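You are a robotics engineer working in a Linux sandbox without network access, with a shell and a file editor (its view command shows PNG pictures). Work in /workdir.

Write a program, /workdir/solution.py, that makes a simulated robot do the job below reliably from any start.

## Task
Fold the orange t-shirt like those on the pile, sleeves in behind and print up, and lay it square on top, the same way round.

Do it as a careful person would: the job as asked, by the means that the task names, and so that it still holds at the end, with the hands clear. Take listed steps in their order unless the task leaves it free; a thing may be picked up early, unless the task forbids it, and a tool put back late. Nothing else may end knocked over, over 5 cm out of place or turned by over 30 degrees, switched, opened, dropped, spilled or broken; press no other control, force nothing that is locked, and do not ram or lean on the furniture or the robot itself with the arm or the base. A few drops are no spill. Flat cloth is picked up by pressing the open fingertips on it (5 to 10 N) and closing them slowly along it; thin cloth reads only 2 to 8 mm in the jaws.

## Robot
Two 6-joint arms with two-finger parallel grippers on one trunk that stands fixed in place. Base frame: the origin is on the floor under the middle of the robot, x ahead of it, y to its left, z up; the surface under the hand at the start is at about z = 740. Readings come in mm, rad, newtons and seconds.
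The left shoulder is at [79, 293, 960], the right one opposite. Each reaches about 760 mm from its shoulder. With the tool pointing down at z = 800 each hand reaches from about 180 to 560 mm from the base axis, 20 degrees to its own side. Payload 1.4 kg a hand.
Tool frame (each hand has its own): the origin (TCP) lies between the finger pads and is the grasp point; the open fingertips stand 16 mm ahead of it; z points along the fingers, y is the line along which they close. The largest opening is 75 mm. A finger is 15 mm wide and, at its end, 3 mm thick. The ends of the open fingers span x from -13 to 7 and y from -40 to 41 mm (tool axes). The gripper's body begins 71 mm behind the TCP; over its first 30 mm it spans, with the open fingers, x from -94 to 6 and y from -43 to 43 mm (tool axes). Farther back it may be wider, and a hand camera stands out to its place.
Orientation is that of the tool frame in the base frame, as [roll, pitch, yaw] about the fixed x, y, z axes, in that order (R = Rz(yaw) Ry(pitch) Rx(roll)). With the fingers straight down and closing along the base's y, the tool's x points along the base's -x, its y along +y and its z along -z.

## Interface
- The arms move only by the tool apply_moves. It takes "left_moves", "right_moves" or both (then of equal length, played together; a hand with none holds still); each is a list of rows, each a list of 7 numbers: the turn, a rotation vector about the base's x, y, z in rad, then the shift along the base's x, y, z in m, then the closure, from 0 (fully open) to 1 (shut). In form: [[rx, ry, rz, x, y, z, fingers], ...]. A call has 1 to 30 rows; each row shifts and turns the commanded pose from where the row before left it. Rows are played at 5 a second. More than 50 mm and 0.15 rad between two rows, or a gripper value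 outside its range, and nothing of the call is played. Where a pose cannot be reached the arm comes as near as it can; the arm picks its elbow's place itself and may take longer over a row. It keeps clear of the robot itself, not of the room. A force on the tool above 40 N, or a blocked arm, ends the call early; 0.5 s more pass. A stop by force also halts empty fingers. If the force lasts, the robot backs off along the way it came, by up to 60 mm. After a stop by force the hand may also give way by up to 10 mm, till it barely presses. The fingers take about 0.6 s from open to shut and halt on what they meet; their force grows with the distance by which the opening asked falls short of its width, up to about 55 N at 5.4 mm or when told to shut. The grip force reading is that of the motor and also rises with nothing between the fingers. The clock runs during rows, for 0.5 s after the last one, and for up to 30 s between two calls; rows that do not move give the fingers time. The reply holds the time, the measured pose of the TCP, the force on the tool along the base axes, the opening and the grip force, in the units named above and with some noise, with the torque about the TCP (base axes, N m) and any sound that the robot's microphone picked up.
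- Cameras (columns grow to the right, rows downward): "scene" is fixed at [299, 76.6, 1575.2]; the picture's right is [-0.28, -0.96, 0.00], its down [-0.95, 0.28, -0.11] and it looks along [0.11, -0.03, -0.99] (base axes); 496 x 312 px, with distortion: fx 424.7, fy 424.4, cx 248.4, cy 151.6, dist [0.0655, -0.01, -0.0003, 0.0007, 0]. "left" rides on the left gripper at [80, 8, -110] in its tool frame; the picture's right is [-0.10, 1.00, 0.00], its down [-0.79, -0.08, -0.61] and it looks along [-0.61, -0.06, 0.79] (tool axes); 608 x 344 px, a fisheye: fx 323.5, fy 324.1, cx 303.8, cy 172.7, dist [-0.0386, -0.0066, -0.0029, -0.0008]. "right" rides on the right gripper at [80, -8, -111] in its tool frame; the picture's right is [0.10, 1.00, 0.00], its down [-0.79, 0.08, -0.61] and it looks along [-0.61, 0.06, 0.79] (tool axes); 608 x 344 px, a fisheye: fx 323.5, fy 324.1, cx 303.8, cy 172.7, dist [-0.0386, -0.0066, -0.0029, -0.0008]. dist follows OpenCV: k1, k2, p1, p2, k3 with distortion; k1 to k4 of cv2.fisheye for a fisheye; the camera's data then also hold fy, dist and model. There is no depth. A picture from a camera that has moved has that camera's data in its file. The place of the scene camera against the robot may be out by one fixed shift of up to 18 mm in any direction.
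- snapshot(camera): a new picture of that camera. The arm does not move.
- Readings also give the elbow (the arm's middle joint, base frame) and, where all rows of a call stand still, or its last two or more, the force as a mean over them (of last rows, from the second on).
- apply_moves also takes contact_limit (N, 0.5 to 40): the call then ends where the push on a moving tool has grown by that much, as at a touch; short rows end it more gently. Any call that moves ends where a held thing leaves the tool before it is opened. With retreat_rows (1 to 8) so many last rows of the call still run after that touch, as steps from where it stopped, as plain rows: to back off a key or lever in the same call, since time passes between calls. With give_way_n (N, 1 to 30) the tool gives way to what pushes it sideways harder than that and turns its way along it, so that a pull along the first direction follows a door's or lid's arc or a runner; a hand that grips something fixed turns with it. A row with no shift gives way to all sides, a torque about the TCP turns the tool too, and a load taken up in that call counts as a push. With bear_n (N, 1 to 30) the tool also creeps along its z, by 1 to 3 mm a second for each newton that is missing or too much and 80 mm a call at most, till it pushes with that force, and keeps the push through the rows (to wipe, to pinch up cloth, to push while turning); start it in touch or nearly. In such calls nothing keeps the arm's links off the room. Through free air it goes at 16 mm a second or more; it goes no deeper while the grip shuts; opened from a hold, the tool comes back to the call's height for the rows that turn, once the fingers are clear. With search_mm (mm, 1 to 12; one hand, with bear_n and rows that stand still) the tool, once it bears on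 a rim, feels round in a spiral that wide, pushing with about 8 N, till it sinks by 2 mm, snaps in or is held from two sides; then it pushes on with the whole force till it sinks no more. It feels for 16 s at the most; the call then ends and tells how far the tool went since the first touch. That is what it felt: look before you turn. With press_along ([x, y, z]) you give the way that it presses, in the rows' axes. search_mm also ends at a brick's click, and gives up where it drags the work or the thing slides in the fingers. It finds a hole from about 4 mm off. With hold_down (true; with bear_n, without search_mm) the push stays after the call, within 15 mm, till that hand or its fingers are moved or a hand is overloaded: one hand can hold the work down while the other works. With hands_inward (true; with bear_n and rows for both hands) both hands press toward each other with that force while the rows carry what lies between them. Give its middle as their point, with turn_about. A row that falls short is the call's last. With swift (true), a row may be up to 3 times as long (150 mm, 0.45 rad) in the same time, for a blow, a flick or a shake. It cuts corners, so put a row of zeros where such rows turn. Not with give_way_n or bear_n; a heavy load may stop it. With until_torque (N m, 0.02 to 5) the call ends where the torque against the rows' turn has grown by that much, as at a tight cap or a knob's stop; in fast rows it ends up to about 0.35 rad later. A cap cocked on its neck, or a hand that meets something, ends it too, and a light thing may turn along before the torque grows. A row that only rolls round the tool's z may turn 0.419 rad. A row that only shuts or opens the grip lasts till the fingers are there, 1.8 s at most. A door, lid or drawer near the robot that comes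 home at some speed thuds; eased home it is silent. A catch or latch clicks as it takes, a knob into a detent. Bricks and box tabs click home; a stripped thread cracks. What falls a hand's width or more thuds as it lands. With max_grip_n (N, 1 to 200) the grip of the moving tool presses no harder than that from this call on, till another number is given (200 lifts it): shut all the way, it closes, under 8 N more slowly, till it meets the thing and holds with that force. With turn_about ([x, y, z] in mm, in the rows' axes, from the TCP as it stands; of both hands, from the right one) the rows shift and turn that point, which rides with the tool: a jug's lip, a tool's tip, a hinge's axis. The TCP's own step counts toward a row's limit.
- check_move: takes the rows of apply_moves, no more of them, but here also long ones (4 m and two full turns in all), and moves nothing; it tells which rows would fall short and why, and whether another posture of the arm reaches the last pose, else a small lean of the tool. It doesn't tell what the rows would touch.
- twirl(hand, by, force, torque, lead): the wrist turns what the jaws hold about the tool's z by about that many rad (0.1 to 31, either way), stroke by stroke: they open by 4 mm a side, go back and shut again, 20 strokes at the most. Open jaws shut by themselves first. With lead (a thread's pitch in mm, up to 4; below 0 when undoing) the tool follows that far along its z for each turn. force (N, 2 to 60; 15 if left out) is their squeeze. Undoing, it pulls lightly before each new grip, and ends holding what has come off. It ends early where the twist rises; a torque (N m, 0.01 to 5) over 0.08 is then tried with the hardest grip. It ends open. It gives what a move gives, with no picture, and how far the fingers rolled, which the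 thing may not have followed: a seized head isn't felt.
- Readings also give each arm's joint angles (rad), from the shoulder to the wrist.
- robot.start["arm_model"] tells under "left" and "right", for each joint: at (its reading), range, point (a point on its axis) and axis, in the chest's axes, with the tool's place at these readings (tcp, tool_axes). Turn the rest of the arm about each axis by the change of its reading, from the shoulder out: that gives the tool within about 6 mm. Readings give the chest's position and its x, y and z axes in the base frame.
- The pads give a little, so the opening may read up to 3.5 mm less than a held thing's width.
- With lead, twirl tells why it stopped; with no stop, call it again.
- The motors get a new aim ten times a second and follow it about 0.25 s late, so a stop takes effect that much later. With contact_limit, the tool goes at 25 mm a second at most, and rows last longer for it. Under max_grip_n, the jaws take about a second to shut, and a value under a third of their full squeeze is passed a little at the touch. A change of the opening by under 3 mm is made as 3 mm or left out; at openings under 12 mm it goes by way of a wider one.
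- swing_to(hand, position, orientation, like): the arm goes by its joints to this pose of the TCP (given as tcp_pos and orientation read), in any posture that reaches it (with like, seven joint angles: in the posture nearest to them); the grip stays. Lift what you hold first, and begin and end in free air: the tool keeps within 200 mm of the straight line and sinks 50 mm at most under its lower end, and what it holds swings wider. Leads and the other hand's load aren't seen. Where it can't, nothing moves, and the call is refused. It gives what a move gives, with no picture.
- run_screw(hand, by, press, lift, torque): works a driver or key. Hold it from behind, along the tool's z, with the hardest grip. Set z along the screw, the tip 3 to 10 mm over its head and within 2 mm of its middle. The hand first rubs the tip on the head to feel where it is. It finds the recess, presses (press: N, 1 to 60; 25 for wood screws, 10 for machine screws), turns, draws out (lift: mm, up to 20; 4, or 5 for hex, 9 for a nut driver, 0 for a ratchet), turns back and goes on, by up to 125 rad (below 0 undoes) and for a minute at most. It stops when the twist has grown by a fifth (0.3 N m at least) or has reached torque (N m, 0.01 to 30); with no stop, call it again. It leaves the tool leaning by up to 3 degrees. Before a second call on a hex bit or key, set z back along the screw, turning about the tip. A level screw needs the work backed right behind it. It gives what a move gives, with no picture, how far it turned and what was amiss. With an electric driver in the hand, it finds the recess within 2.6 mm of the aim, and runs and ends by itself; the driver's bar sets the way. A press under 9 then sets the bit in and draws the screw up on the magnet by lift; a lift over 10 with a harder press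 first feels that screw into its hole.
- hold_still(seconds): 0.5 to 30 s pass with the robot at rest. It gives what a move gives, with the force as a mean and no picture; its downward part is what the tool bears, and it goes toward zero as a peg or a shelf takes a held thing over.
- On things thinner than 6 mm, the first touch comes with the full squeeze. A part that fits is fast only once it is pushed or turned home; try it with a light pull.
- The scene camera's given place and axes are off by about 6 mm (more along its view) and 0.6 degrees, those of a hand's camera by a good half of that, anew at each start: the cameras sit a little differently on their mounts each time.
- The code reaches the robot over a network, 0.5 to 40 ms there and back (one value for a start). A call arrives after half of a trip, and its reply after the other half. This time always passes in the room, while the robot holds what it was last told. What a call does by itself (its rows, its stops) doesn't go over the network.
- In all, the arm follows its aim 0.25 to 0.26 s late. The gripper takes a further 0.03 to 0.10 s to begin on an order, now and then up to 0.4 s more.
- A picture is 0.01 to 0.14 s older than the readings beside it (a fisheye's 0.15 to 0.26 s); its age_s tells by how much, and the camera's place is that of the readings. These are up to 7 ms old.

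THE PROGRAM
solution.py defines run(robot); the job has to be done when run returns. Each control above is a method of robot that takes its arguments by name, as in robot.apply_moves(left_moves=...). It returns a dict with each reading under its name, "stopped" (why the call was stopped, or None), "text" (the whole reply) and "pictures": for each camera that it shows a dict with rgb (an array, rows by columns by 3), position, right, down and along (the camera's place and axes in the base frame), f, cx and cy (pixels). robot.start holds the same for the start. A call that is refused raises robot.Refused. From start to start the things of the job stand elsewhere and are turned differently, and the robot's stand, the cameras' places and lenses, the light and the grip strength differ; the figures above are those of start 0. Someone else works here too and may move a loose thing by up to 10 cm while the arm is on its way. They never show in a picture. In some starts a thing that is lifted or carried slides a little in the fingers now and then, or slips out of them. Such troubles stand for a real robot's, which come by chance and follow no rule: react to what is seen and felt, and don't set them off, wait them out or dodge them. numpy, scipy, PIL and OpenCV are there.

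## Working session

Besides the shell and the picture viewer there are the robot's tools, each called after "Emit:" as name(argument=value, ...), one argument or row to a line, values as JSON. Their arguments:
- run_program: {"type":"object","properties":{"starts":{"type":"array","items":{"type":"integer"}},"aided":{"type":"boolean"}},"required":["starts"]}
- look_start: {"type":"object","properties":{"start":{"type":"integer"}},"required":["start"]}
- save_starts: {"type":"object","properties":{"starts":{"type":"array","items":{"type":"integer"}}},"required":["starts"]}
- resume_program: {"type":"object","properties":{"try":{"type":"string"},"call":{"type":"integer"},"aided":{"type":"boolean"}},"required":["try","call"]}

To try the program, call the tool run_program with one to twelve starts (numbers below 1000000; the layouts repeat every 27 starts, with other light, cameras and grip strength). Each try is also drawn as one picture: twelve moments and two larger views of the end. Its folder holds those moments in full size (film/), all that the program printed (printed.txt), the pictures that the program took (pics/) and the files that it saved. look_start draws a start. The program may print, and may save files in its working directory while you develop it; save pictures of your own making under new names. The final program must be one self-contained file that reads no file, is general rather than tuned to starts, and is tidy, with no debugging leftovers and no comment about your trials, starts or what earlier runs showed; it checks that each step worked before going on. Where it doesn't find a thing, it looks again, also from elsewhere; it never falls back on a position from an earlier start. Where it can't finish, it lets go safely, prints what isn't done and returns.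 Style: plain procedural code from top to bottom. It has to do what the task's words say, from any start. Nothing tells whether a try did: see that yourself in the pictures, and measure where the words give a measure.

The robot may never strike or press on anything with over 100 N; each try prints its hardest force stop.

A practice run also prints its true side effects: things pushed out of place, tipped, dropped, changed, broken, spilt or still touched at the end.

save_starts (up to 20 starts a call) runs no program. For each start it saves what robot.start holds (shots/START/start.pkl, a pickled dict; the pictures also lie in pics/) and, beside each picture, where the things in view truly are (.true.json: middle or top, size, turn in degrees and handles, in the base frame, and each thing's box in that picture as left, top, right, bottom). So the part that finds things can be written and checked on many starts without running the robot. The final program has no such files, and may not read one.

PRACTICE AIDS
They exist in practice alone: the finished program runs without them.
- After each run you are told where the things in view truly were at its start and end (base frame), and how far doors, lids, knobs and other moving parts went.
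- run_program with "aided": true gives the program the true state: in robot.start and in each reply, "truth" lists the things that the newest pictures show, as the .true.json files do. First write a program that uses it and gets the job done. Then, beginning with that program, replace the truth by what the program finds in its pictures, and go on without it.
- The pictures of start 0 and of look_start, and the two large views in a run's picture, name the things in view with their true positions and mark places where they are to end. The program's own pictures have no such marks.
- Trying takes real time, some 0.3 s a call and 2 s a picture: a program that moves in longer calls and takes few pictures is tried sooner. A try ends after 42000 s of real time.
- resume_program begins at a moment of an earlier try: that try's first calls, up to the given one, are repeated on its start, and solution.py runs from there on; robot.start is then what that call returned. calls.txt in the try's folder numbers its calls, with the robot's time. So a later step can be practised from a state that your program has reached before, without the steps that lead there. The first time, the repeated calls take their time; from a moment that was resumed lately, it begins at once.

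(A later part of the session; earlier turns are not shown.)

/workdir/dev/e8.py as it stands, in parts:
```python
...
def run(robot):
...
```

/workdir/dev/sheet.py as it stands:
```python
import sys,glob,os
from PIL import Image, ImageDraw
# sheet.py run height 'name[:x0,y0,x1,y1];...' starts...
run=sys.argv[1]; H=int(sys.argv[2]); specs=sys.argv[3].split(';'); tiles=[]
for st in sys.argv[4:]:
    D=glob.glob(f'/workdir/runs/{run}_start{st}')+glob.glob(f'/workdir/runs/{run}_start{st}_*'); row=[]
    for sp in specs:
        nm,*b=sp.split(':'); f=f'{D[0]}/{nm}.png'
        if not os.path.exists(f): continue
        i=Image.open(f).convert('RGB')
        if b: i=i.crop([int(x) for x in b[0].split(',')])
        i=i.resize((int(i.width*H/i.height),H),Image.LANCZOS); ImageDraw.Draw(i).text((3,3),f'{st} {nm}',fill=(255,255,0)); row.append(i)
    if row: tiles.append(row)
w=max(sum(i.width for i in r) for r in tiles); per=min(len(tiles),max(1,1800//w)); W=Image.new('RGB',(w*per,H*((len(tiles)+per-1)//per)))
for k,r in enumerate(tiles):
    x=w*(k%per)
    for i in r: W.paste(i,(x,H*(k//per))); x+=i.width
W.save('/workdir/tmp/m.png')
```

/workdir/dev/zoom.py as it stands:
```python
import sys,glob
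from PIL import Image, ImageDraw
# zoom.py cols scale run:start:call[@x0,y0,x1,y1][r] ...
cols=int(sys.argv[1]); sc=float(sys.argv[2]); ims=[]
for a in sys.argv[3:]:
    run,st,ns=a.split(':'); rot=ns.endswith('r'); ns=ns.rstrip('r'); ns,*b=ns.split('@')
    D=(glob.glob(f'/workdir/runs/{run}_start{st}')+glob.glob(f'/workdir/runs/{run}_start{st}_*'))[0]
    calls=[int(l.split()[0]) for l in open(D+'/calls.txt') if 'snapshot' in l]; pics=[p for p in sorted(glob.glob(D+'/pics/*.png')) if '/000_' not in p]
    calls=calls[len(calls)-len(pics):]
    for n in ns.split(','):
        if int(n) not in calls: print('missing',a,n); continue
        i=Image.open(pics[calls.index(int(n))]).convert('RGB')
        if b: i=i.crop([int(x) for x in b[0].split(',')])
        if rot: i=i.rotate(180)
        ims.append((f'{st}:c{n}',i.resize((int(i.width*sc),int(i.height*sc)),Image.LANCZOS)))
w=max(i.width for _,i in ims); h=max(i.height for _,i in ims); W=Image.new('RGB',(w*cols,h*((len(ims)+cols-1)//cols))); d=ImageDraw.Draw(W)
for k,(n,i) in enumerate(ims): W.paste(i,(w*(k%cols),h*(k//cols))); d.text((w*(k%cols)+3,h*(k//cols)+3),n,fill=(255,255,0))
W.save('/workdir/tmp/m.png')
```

View /workdir/runs/010_start6/film.png

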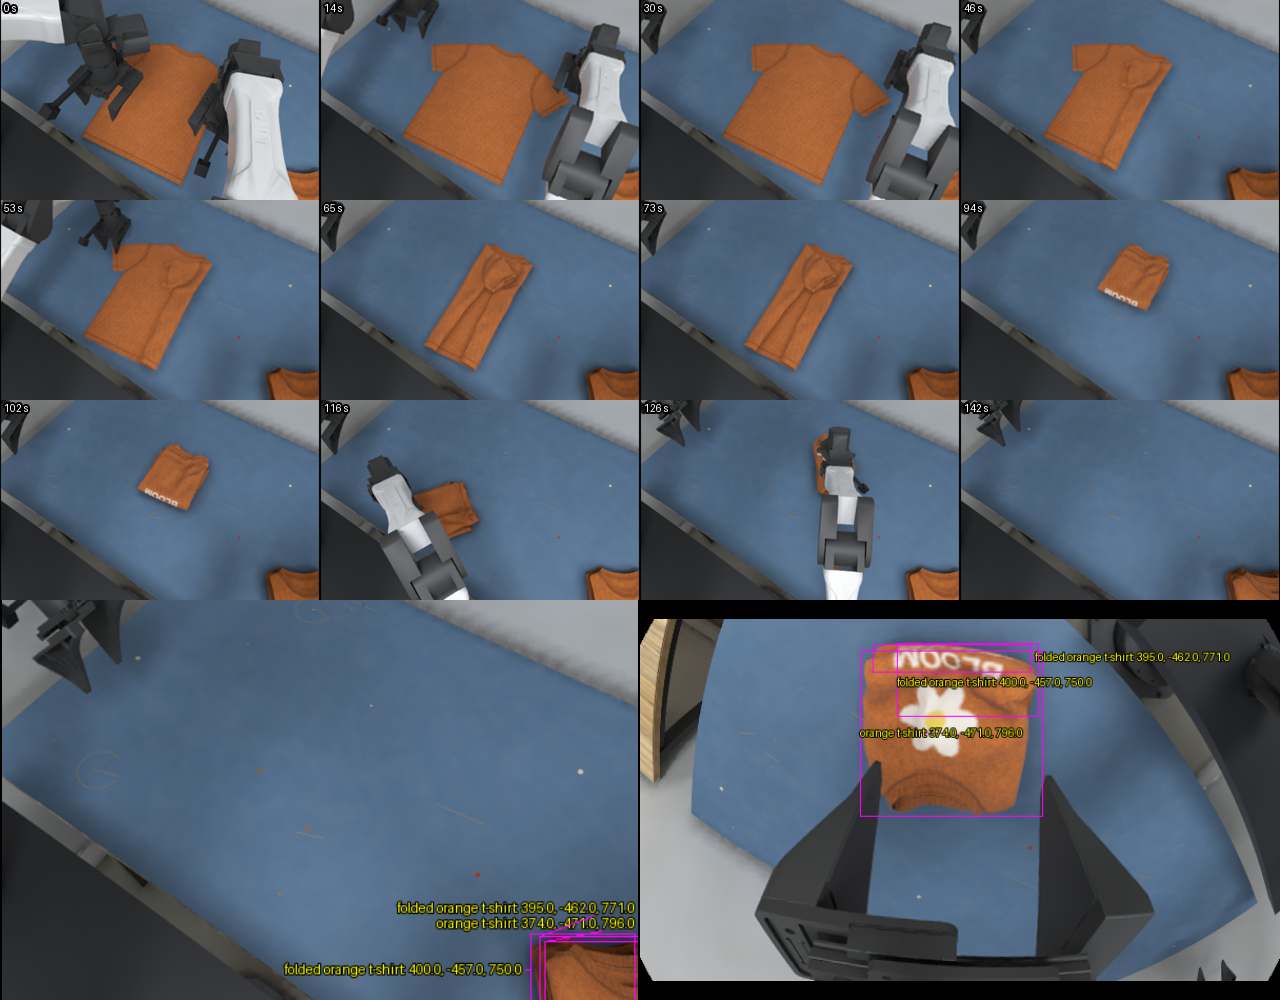

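```bash
cd /workdir/dev; python3 zoom.py 4 2.2 009:12:105@0,0,1,1 >/dev/null; python3 zoom.py 4 1.5 010:6:103,105,107,110@120,30,420,200r 010:6:113,116,119,122@230,80,390,170r 010:1:103,105,107,110@120,30,420,200r >/dev/null; python3 - <<'E'
import subprocess
from PIL import Image
def z(cols,sc,*a):
    subprocess.run(['python3','zoom.py',str(cols),str(sc),*a]); return Image.open('/workdir/tmp/m.png').copy()
A=[z(4,1.4,'010:6:103,105,107,110@100,20,420,200r'),z(4,3.2,'010:6:113,116,119,122@235,90,375,160r'),z(4,3.2,'010:1:113,116,119,122@235,90,375,160r'),z(4,3.2,'010:9:113,116,119,122@235,90,375,160r'),z(4,.74,'010:6:111,114,117,120'),z(4,.74,'010:8:111,114,117,120')]
W=Image.new('RGB',(max(a.width for a in A),sum(a.height for a in A))); y=0
for a in A: W.paste(a,(0,y)); y+=a.height
W.save('/workdir/tmp/m.png')
E
```

```text
(no output)
```

View /workdir/tmp/m.png

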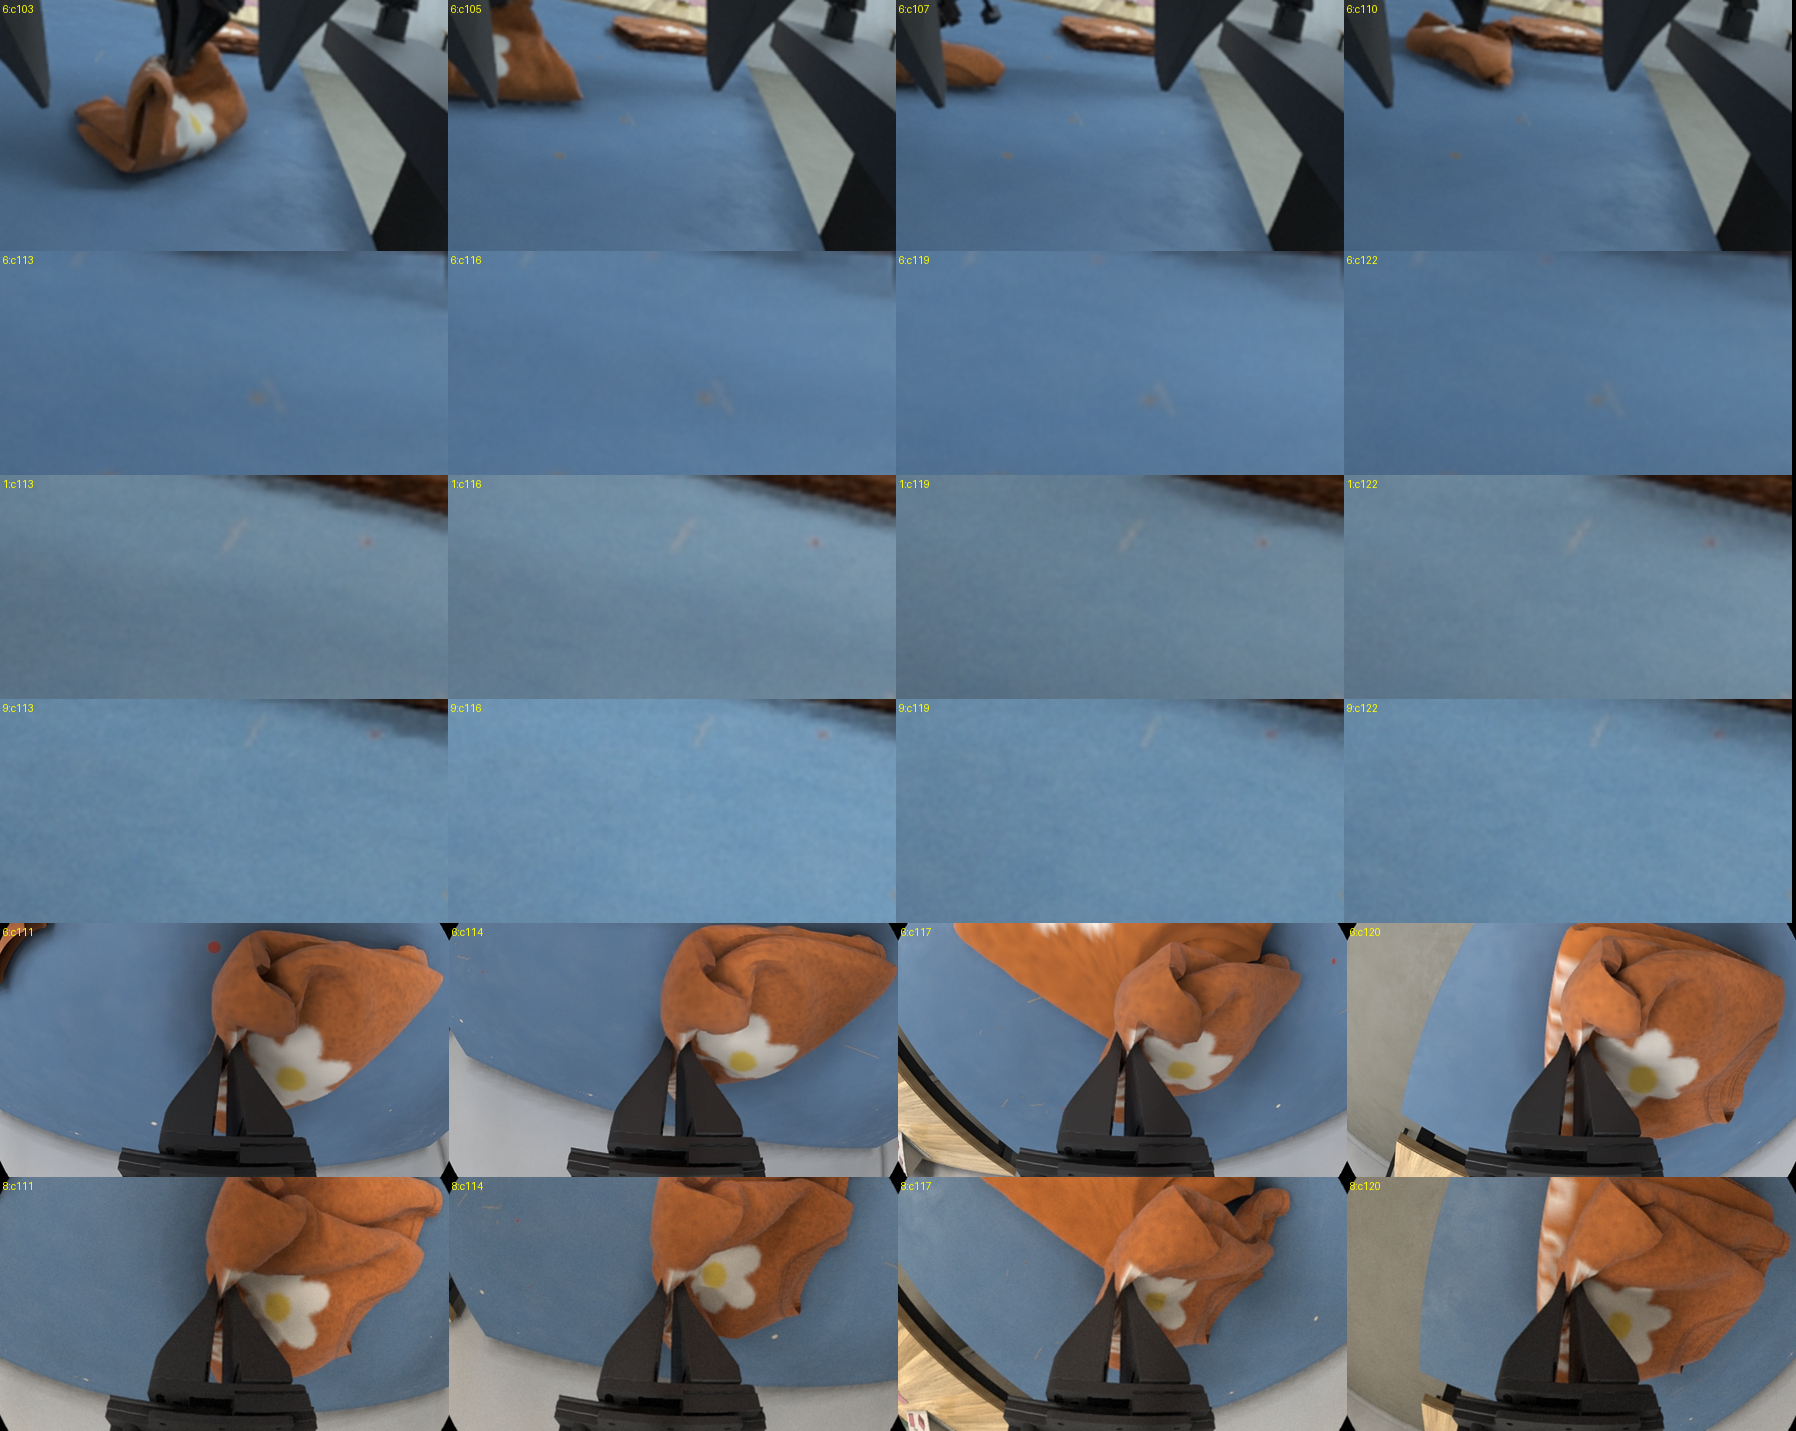

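```bash
cd /workdir/dev; cat > stack.py <<'E'
import subprocess,sys,shlex
from PIL import Image
A=[]
for a in sys.argv[1:]:
    subprocess.run(['python3']+shlex.split(a),cwd='/workdir/dev'); A.append(Image.open('/workdir/tmp/m.png').copy())
W=Image.new('RGB',(max(a.width for a in A),sum(a.height for a in A))); y=0
for a in A: W.paste(a,(0,y)); y+=a.height
W.save('/workdir/tmp/m.png')
E
python3 stack.py "zoom.py 4 3.2 010:6:113,116,119,122@165,150,305,215r 010:1:113,116,119,122@165,145,305,210r 010:9:113,116,119,122@165,150,305,215r" "zoom.py 4 2.2 010:6:125@200,0,400,200 010:1:125@200,0,400,200 010:9:125@200,0,400,200 010:13:125@200,0,400,200"
```

```text
(no output)
```

View /workdir/tmp/m.png

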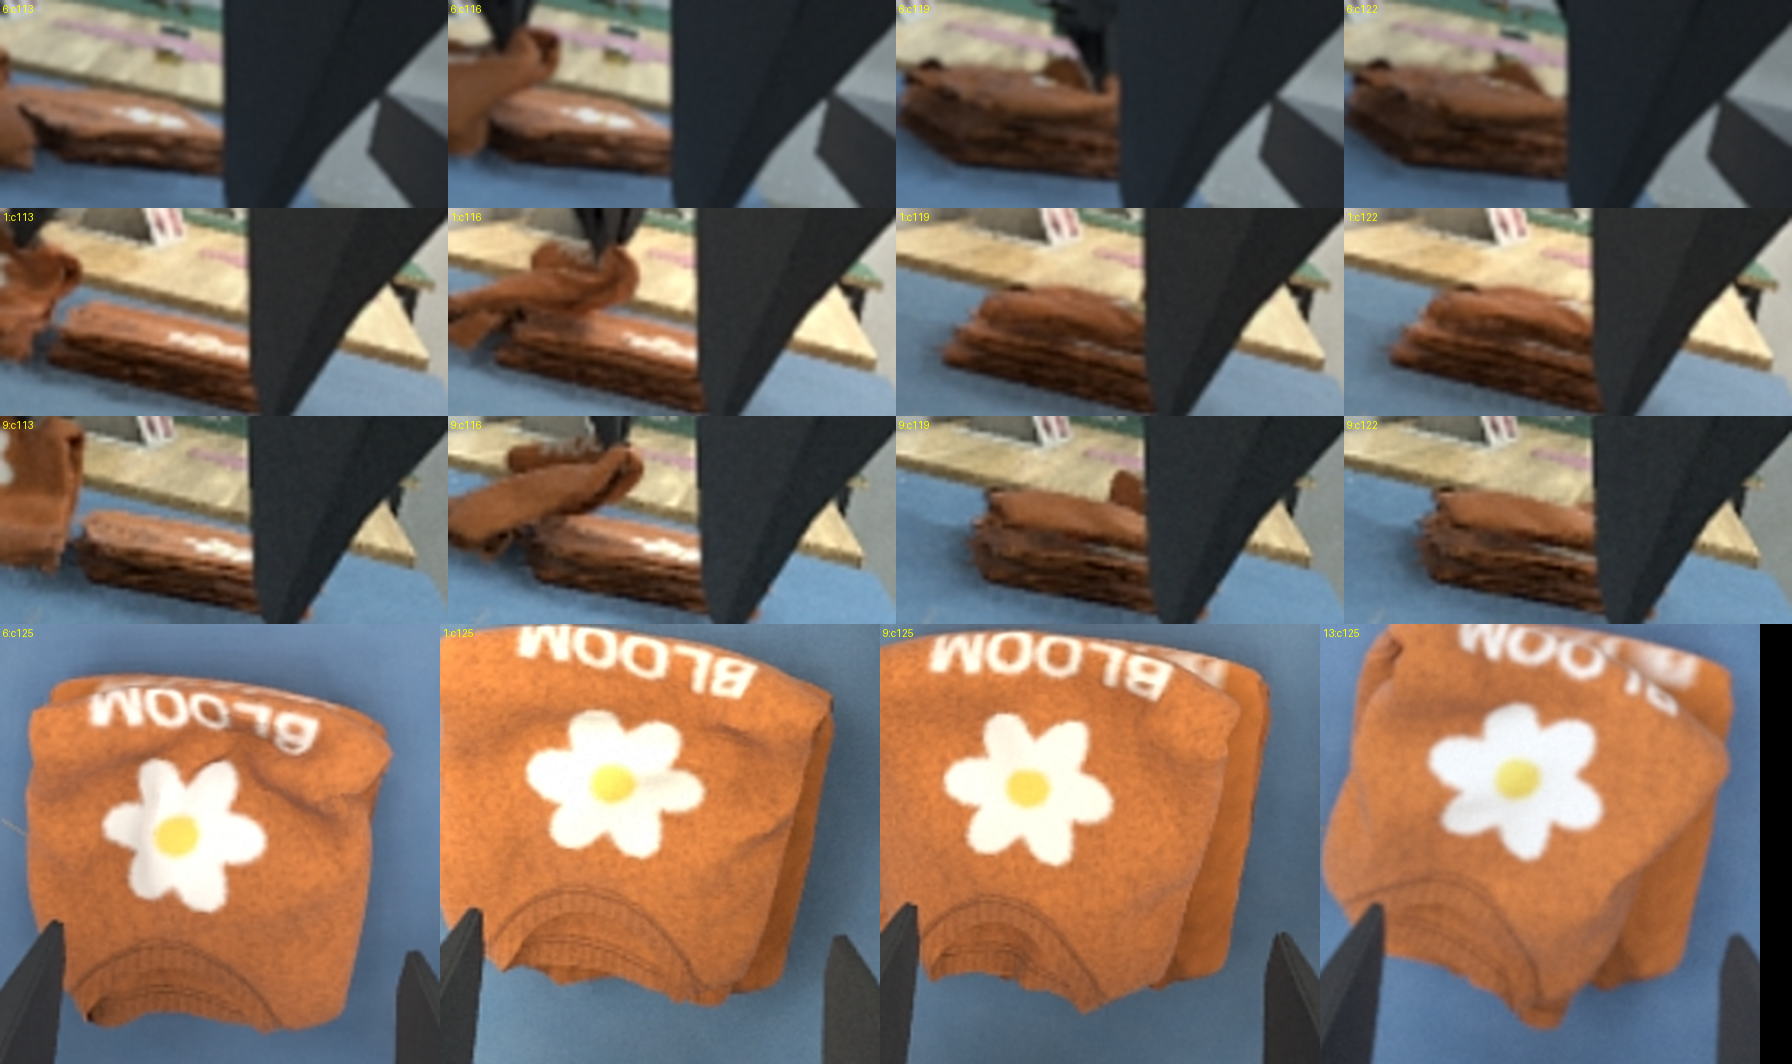

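```bash
cd /workdir/dev; python3 sheet.py 010 330 'step1:80,0,680,640;strip:180,0,580,640' 3 4 8 12 9 10 13 1 6; for s in 3 4 8 12 9 10 13 1 6; do echo "== $s"; grep -E "fold_sleeve" ../runs/010_start$s/log.txt | sed -n '3p;4p;8p;9p' | cut -d'|' -f2 | tr '\n' ' '; echo;  grep -E "fold_half" ../runs/010_start$s/log.txt | sed -n '3p;4p' | cut -d'|' -f2,3; done
```

```text
== 3
r [572 -15 760] e=[ 4 -1  5] re=0 tilt=32 op=2.3 r [579  34 757] e=[ 4 -2  2] re=1 tilt=40 op=29.7 l [589 -63 767] e=[3 1 0] re=0 tilt=41 op=2.3 l [ 585 -110  766] e=[ 0  3 -1] re=1 tilt=47 op=29.5 
l [643  15 777] e=[ 0  0 -1] re=0 tilt=40 op=3.4 |r [ 632 -123  779] e=[5 0 2] re=0 tilt=31 op=4.3
l [687   9 778] e=[-1 -1  0] re=0 tilt=54 op=30.2 |r [ 672 -128  777] e=[1 1 0] re=1 tilt=40 op=30.2
== 4
r [538  98 759] e=[ 5 -1  8] re=1 tilt=39 op=2.2 r [542 147 759] e=[ 7 -1  8] re=1 tilt=48 op=29.8 l [551  58 762] e=[1 0 1] re=0 tilt=22 op=2.2 l [554  11 758] e=[-1  3 -3] re=1 tilt=29 op=30.1 
l [626 171 773] e=[-1  0 -2] re=1 tilt=30 op=2.6 |r [638  24 770] e=[-1  1 -3] re=0 tilt=43 op=3.4
l [675 175 779] e=[3 1 3] re=1 tilt=40 op=30.4 |r [686  26 772] e=[ 2 -1 -1] re=1 tilt=59 op=30.2
== 8
r [542  76 758] e=[ 3 -1  4] re=1 tilt=40 op=2.0 r [551 124 761] e=[ 4 -2  8] re=1 tilt=49 op=29.6 l [549  12 775] e=[ 3 -2 11] re=1 tilt=20 op=2.3 l [540 -34 759] e=[-1  1 -6] re=1 tilt=26 op=29.6 
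l [644 116 782] e=[5 0 4] re=1 tilt=32 op=3.5 |r [630 -23 781] e=[3 1 4] re=1 tilt=39 op=3.9
l [680 114 775] e=[-4  1 -3] re=1 tilt=40 op=29.6 |r [674 -28 775] e=[ 1 -1 -2] re=1 tilt=51 op=30.0
== 12
r [607  71 765] e=[ 6  3 10] re=2 tilt=49 op=2.0 r [620 115 767] e=[ 9 -2 12] re=2 tilt=59 op=30.2 l [617   8 760] e=[ 1 -1  0] re=0 tilt=36 op=1.7 l [610 -40 760] e=[-1  0 -1] re=1 tilt=41 op=29.6 
l [640 115 778] e=[4 0 7] re=1 tilt=33 op=3.2 |r [625  -2 776] e=[-1 -1 -1] re=0 tilt=39 op=3.8
l [680 111 771] e=[ 0  0 -1] re=1 tilt=42 op=29.9 |r [674  -5 779] e=[4 0 2] re=1 tilt=51 op=29.6
== 9
r [564  69 749] e=[ 2  0 -3] re=0 tilt=33 op=1.6 r [549 119 750] e=[ 1  2 -1] re=0 tilt=39 op=30.0 l [579  -6 759] e=[-1  3  1] re=1 tilt=39 op=2.3 l [597 -54 760] e=[2 3 2] re=1 tilt=48 op=29.6 
l [635  85 775] e=[ 4 -1  3] re=0 tilt=35 op=2.7 |r [654 -56 761] e=[-4  0 -7] re=1 tilt=40 op=3.1
l [676  96 773] e=[2 2 1] re=1 tilt=46 op=30.0 |r [703 -47 768] e=[2 0 0] re=0 tilt=54 op=30.0
== 10
r [593  84 756] e=[ 0 -1  1] re=0 tilt=44 op=1.8 r [578 131 754] e=[-1 -2 -1] re=1 tilt=50 op=30.2 l [609  -4 760] e=[4 1 2] re=1 tilt=43 op=2.1 l [622 -50 765] e=[3 3 7] re=1 tilt=51 op=29.9 
l [638  54 782] e=[ 4 -2  7] re=1 tilt=37 op=2.9 |r [650 -68 775] e=[2 0 3] re=1 tilt=39 op=3.9
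l [677  64 767] e=[-1  3 -8] re=1 tilt=47 op=29.6 |r [694 -64 769] e=[ 1 -1 -3] re=1 tilt=51 op=29.9
== 13
r [519 -60 768] e=[3 1 9] re=1 tilt=12 op=1.8 r [503 -12 756] e=[-2  0 -3] re=0 tilt=14 op=30.4 l [ 540 -154  765] e=[ 3 -1  6] re=1 tilt=49 op=2.2 l [ 554 -202  768] e=[ 5 -1  9] re=2 tilt=61 op=30.2 
l [625 -73 780] e=[ 3 -1  2] re=1 tilt=45 op=3.4 |r [ 636 -196  778] e=[-1 -1  1] re=1 tilt=31 op=4.0
l [667 -66 773] e=[ 0  2 -5] re=1 tilt=59 op=30.0 |r [ 683 -190  778] e=[2 0 0] re=0 tilt=41 op=29.8
== 1
r [557  28 755] e=[ 0 -4 -1] re=0 tilt=33 op=2.6 r [558  81 756] e=[2 0 0] re=1 tilt=40 op=30.1 l [558 -48 761] e=[-1  3 -3] re=1 tilt=35 op=2.2 l [ 562 -103  764] e=[ 2 -1  0] re=0 tilt=43 op=30.1 
l [632  58 778] e=[0 0 0] re=0 tilt=33 op=3.8 |r [628 -84 771] e=[-4  0 -4] re=1 tilt=33 op=3.8
l [680  58 778] e=[3 0 0] re=1 tilt=45 op=30.1 |r [680 -84 777] e=[3 0 2] re=0 tilt=45 op=30.1
== 6
r [575  97 760] e=[2 0 3] re=0 tilt=47 op=1.9 r [567 147 758] e=[1 0 1] re=1 tilt=55 op=30.0 l [581  11 769] e=[ 2 -2  1] re=1 tilt=31 op=2.4 l [588 -38 770] e=[ 2 -2  2] re=0 tilt=39 op=30.2 
l [634 112 784] e=[5 1 2] re=1 tilt=28 op=2.9 |r [641  -5 770] e=[ 0  0 -2] re=0 tilt=48 op=2.9
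l [671 117 781] e=[-2  1 -1] re=1 tilt=36 op=29.5 |r [690   1 778] e=[4 2 5] re=0 tilt=69 op=30.2
```

View /workdir/tmp/m.png

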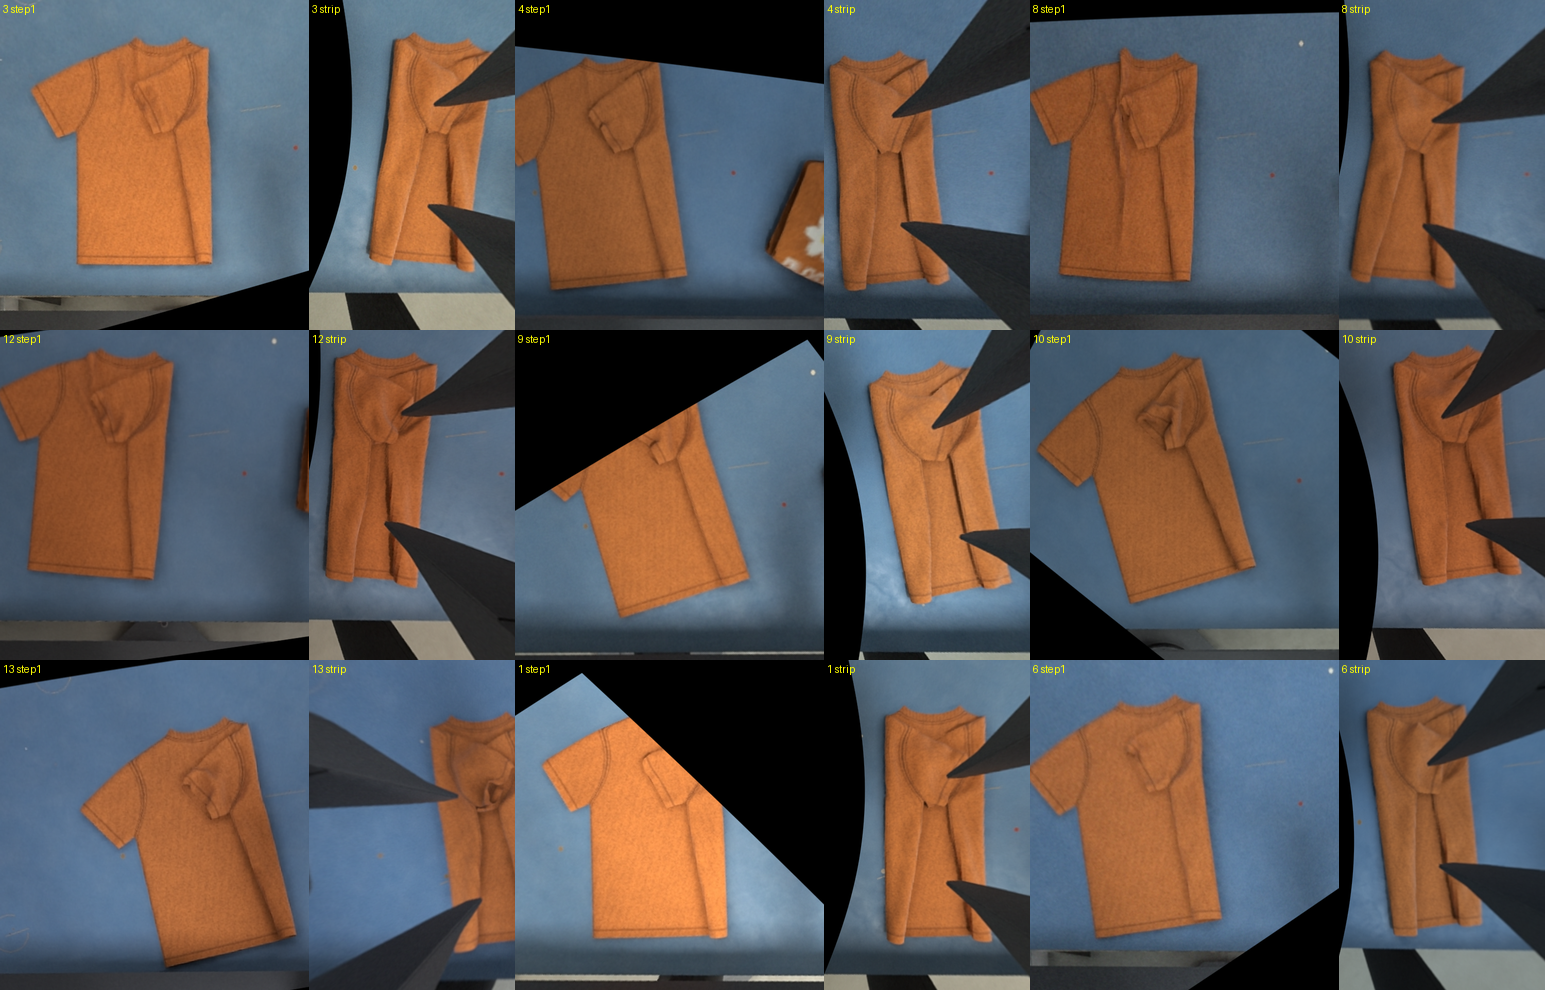

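```bash
cd /workdir/dev; awk '/FOLD flip/{f=1} f{print}' ../runs/010_start12/log.txt | grep "^ c" | cut -c1-100;  python3 stack.py "zoom.py 5 2.0 010:12:122,125,128,131,134@200,90,380,210r 010:7:122,125,128,131,134@200,90,380,210r 010:3:122,125,128,131,134@200,90,380,210r" "zoom.py 4 .74 010:12:121,124,127,130 010:7:121,124,127,130"
```

```text
 c110 scoop t=137/1365 |r [485 -51 839] e=[-3  3  5] re=1 tilt=17 op=51.9
 c111 scoop t=138/1367 |r [488 -51 801] e=[1 3 2] re=0 tilt=14 op=51.9
 c112 scoop t=138/1368 |r [489 -53 785] e=[1 1 2] re=0 tilt=14 op=51.9
 c114 scoop t=139/1376 |r [490 -56 754] e=[2 1 2] re=1 tilt=14 op=51.9
 c115 scoop t=140/1410 |r [489 -57 749] e=[-1  0 -5] re=0 tilt=14 op=51.9
 c117 scoop t=143/1469 |r [498 -72 749] e=[4 9 0] re=2 tilt=15 op=6.4
 c119 flip t=143/1491 |r [496 -80 752] e=[ -2  -8 -23] re=2 tilt=14 op=6.4
 c120 watch t=146/1574 |l [395 380 901] e=[-5  0  1] re=1 tilt=41 op=75.1
 c121 flip t=149/1641 |r [ 451 -218  811] e=[-3 -4 -6] re=2 tilt=2 op=6.4
 c124 flip t=150/1686 |r [ 429 -296  823] e=[0 0 1] re=0 tilt=0 op=6.1
 c127 flip t=152/1735 |r [ 399 -399  823] e=[ 1 -1  2] re=0 tilt=0 op=6.4
 c130 flip t=153/1773 |r [ 388 -436  812] e=[2 2 8] re=1 tilt=1 op=6.4
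 c133 flip t=154/1802 |r [ 378 -487  802] e=[-3  0 -2] re=0 tilt=1 op=29.6
 c134 flip t=155/1803 |r [ 376 -493  863] e=[ -4   0 -11] re=2 tilt=0 op=29.6
 c136 look_at t=157/1807 |r [ 397 -364  991] e=[ 4 -2 -1] re=1 tilt=6 op=74.5
missing 010:12:122,125,128,131,134@200,90,380,210r 134
missing 010:7:122,125,128,131,134@200,90,380,210r 134
missing 010:3:122,125,128,131,134@200,90,380,210r 134
missing 010:12:121,124,127,130 121
missing 010:12:121,124,127,130 124
missing 010:12:121,124,127,130 127
missing 010:12:121,124,127,130 130
missing 010:7:121,124,127,130 121
missing 010:7:121,124,127,130 124
missing 010:7:121,124,127,130 127
missing 010:7:121,124,127,130 130Traceback (most recent call last):
  File "/workdir/dev/zoom.py", line 16, in <module>
    w=max(i.width for _,i in ims); h=max(i.height for _,i in ims); W=Image.new('RGB',(w*cols,h*((len(ims)+cols-1)//cols))); d=ImageDraw.Draw(W)
ValueError: max() iterable argument is empty
```

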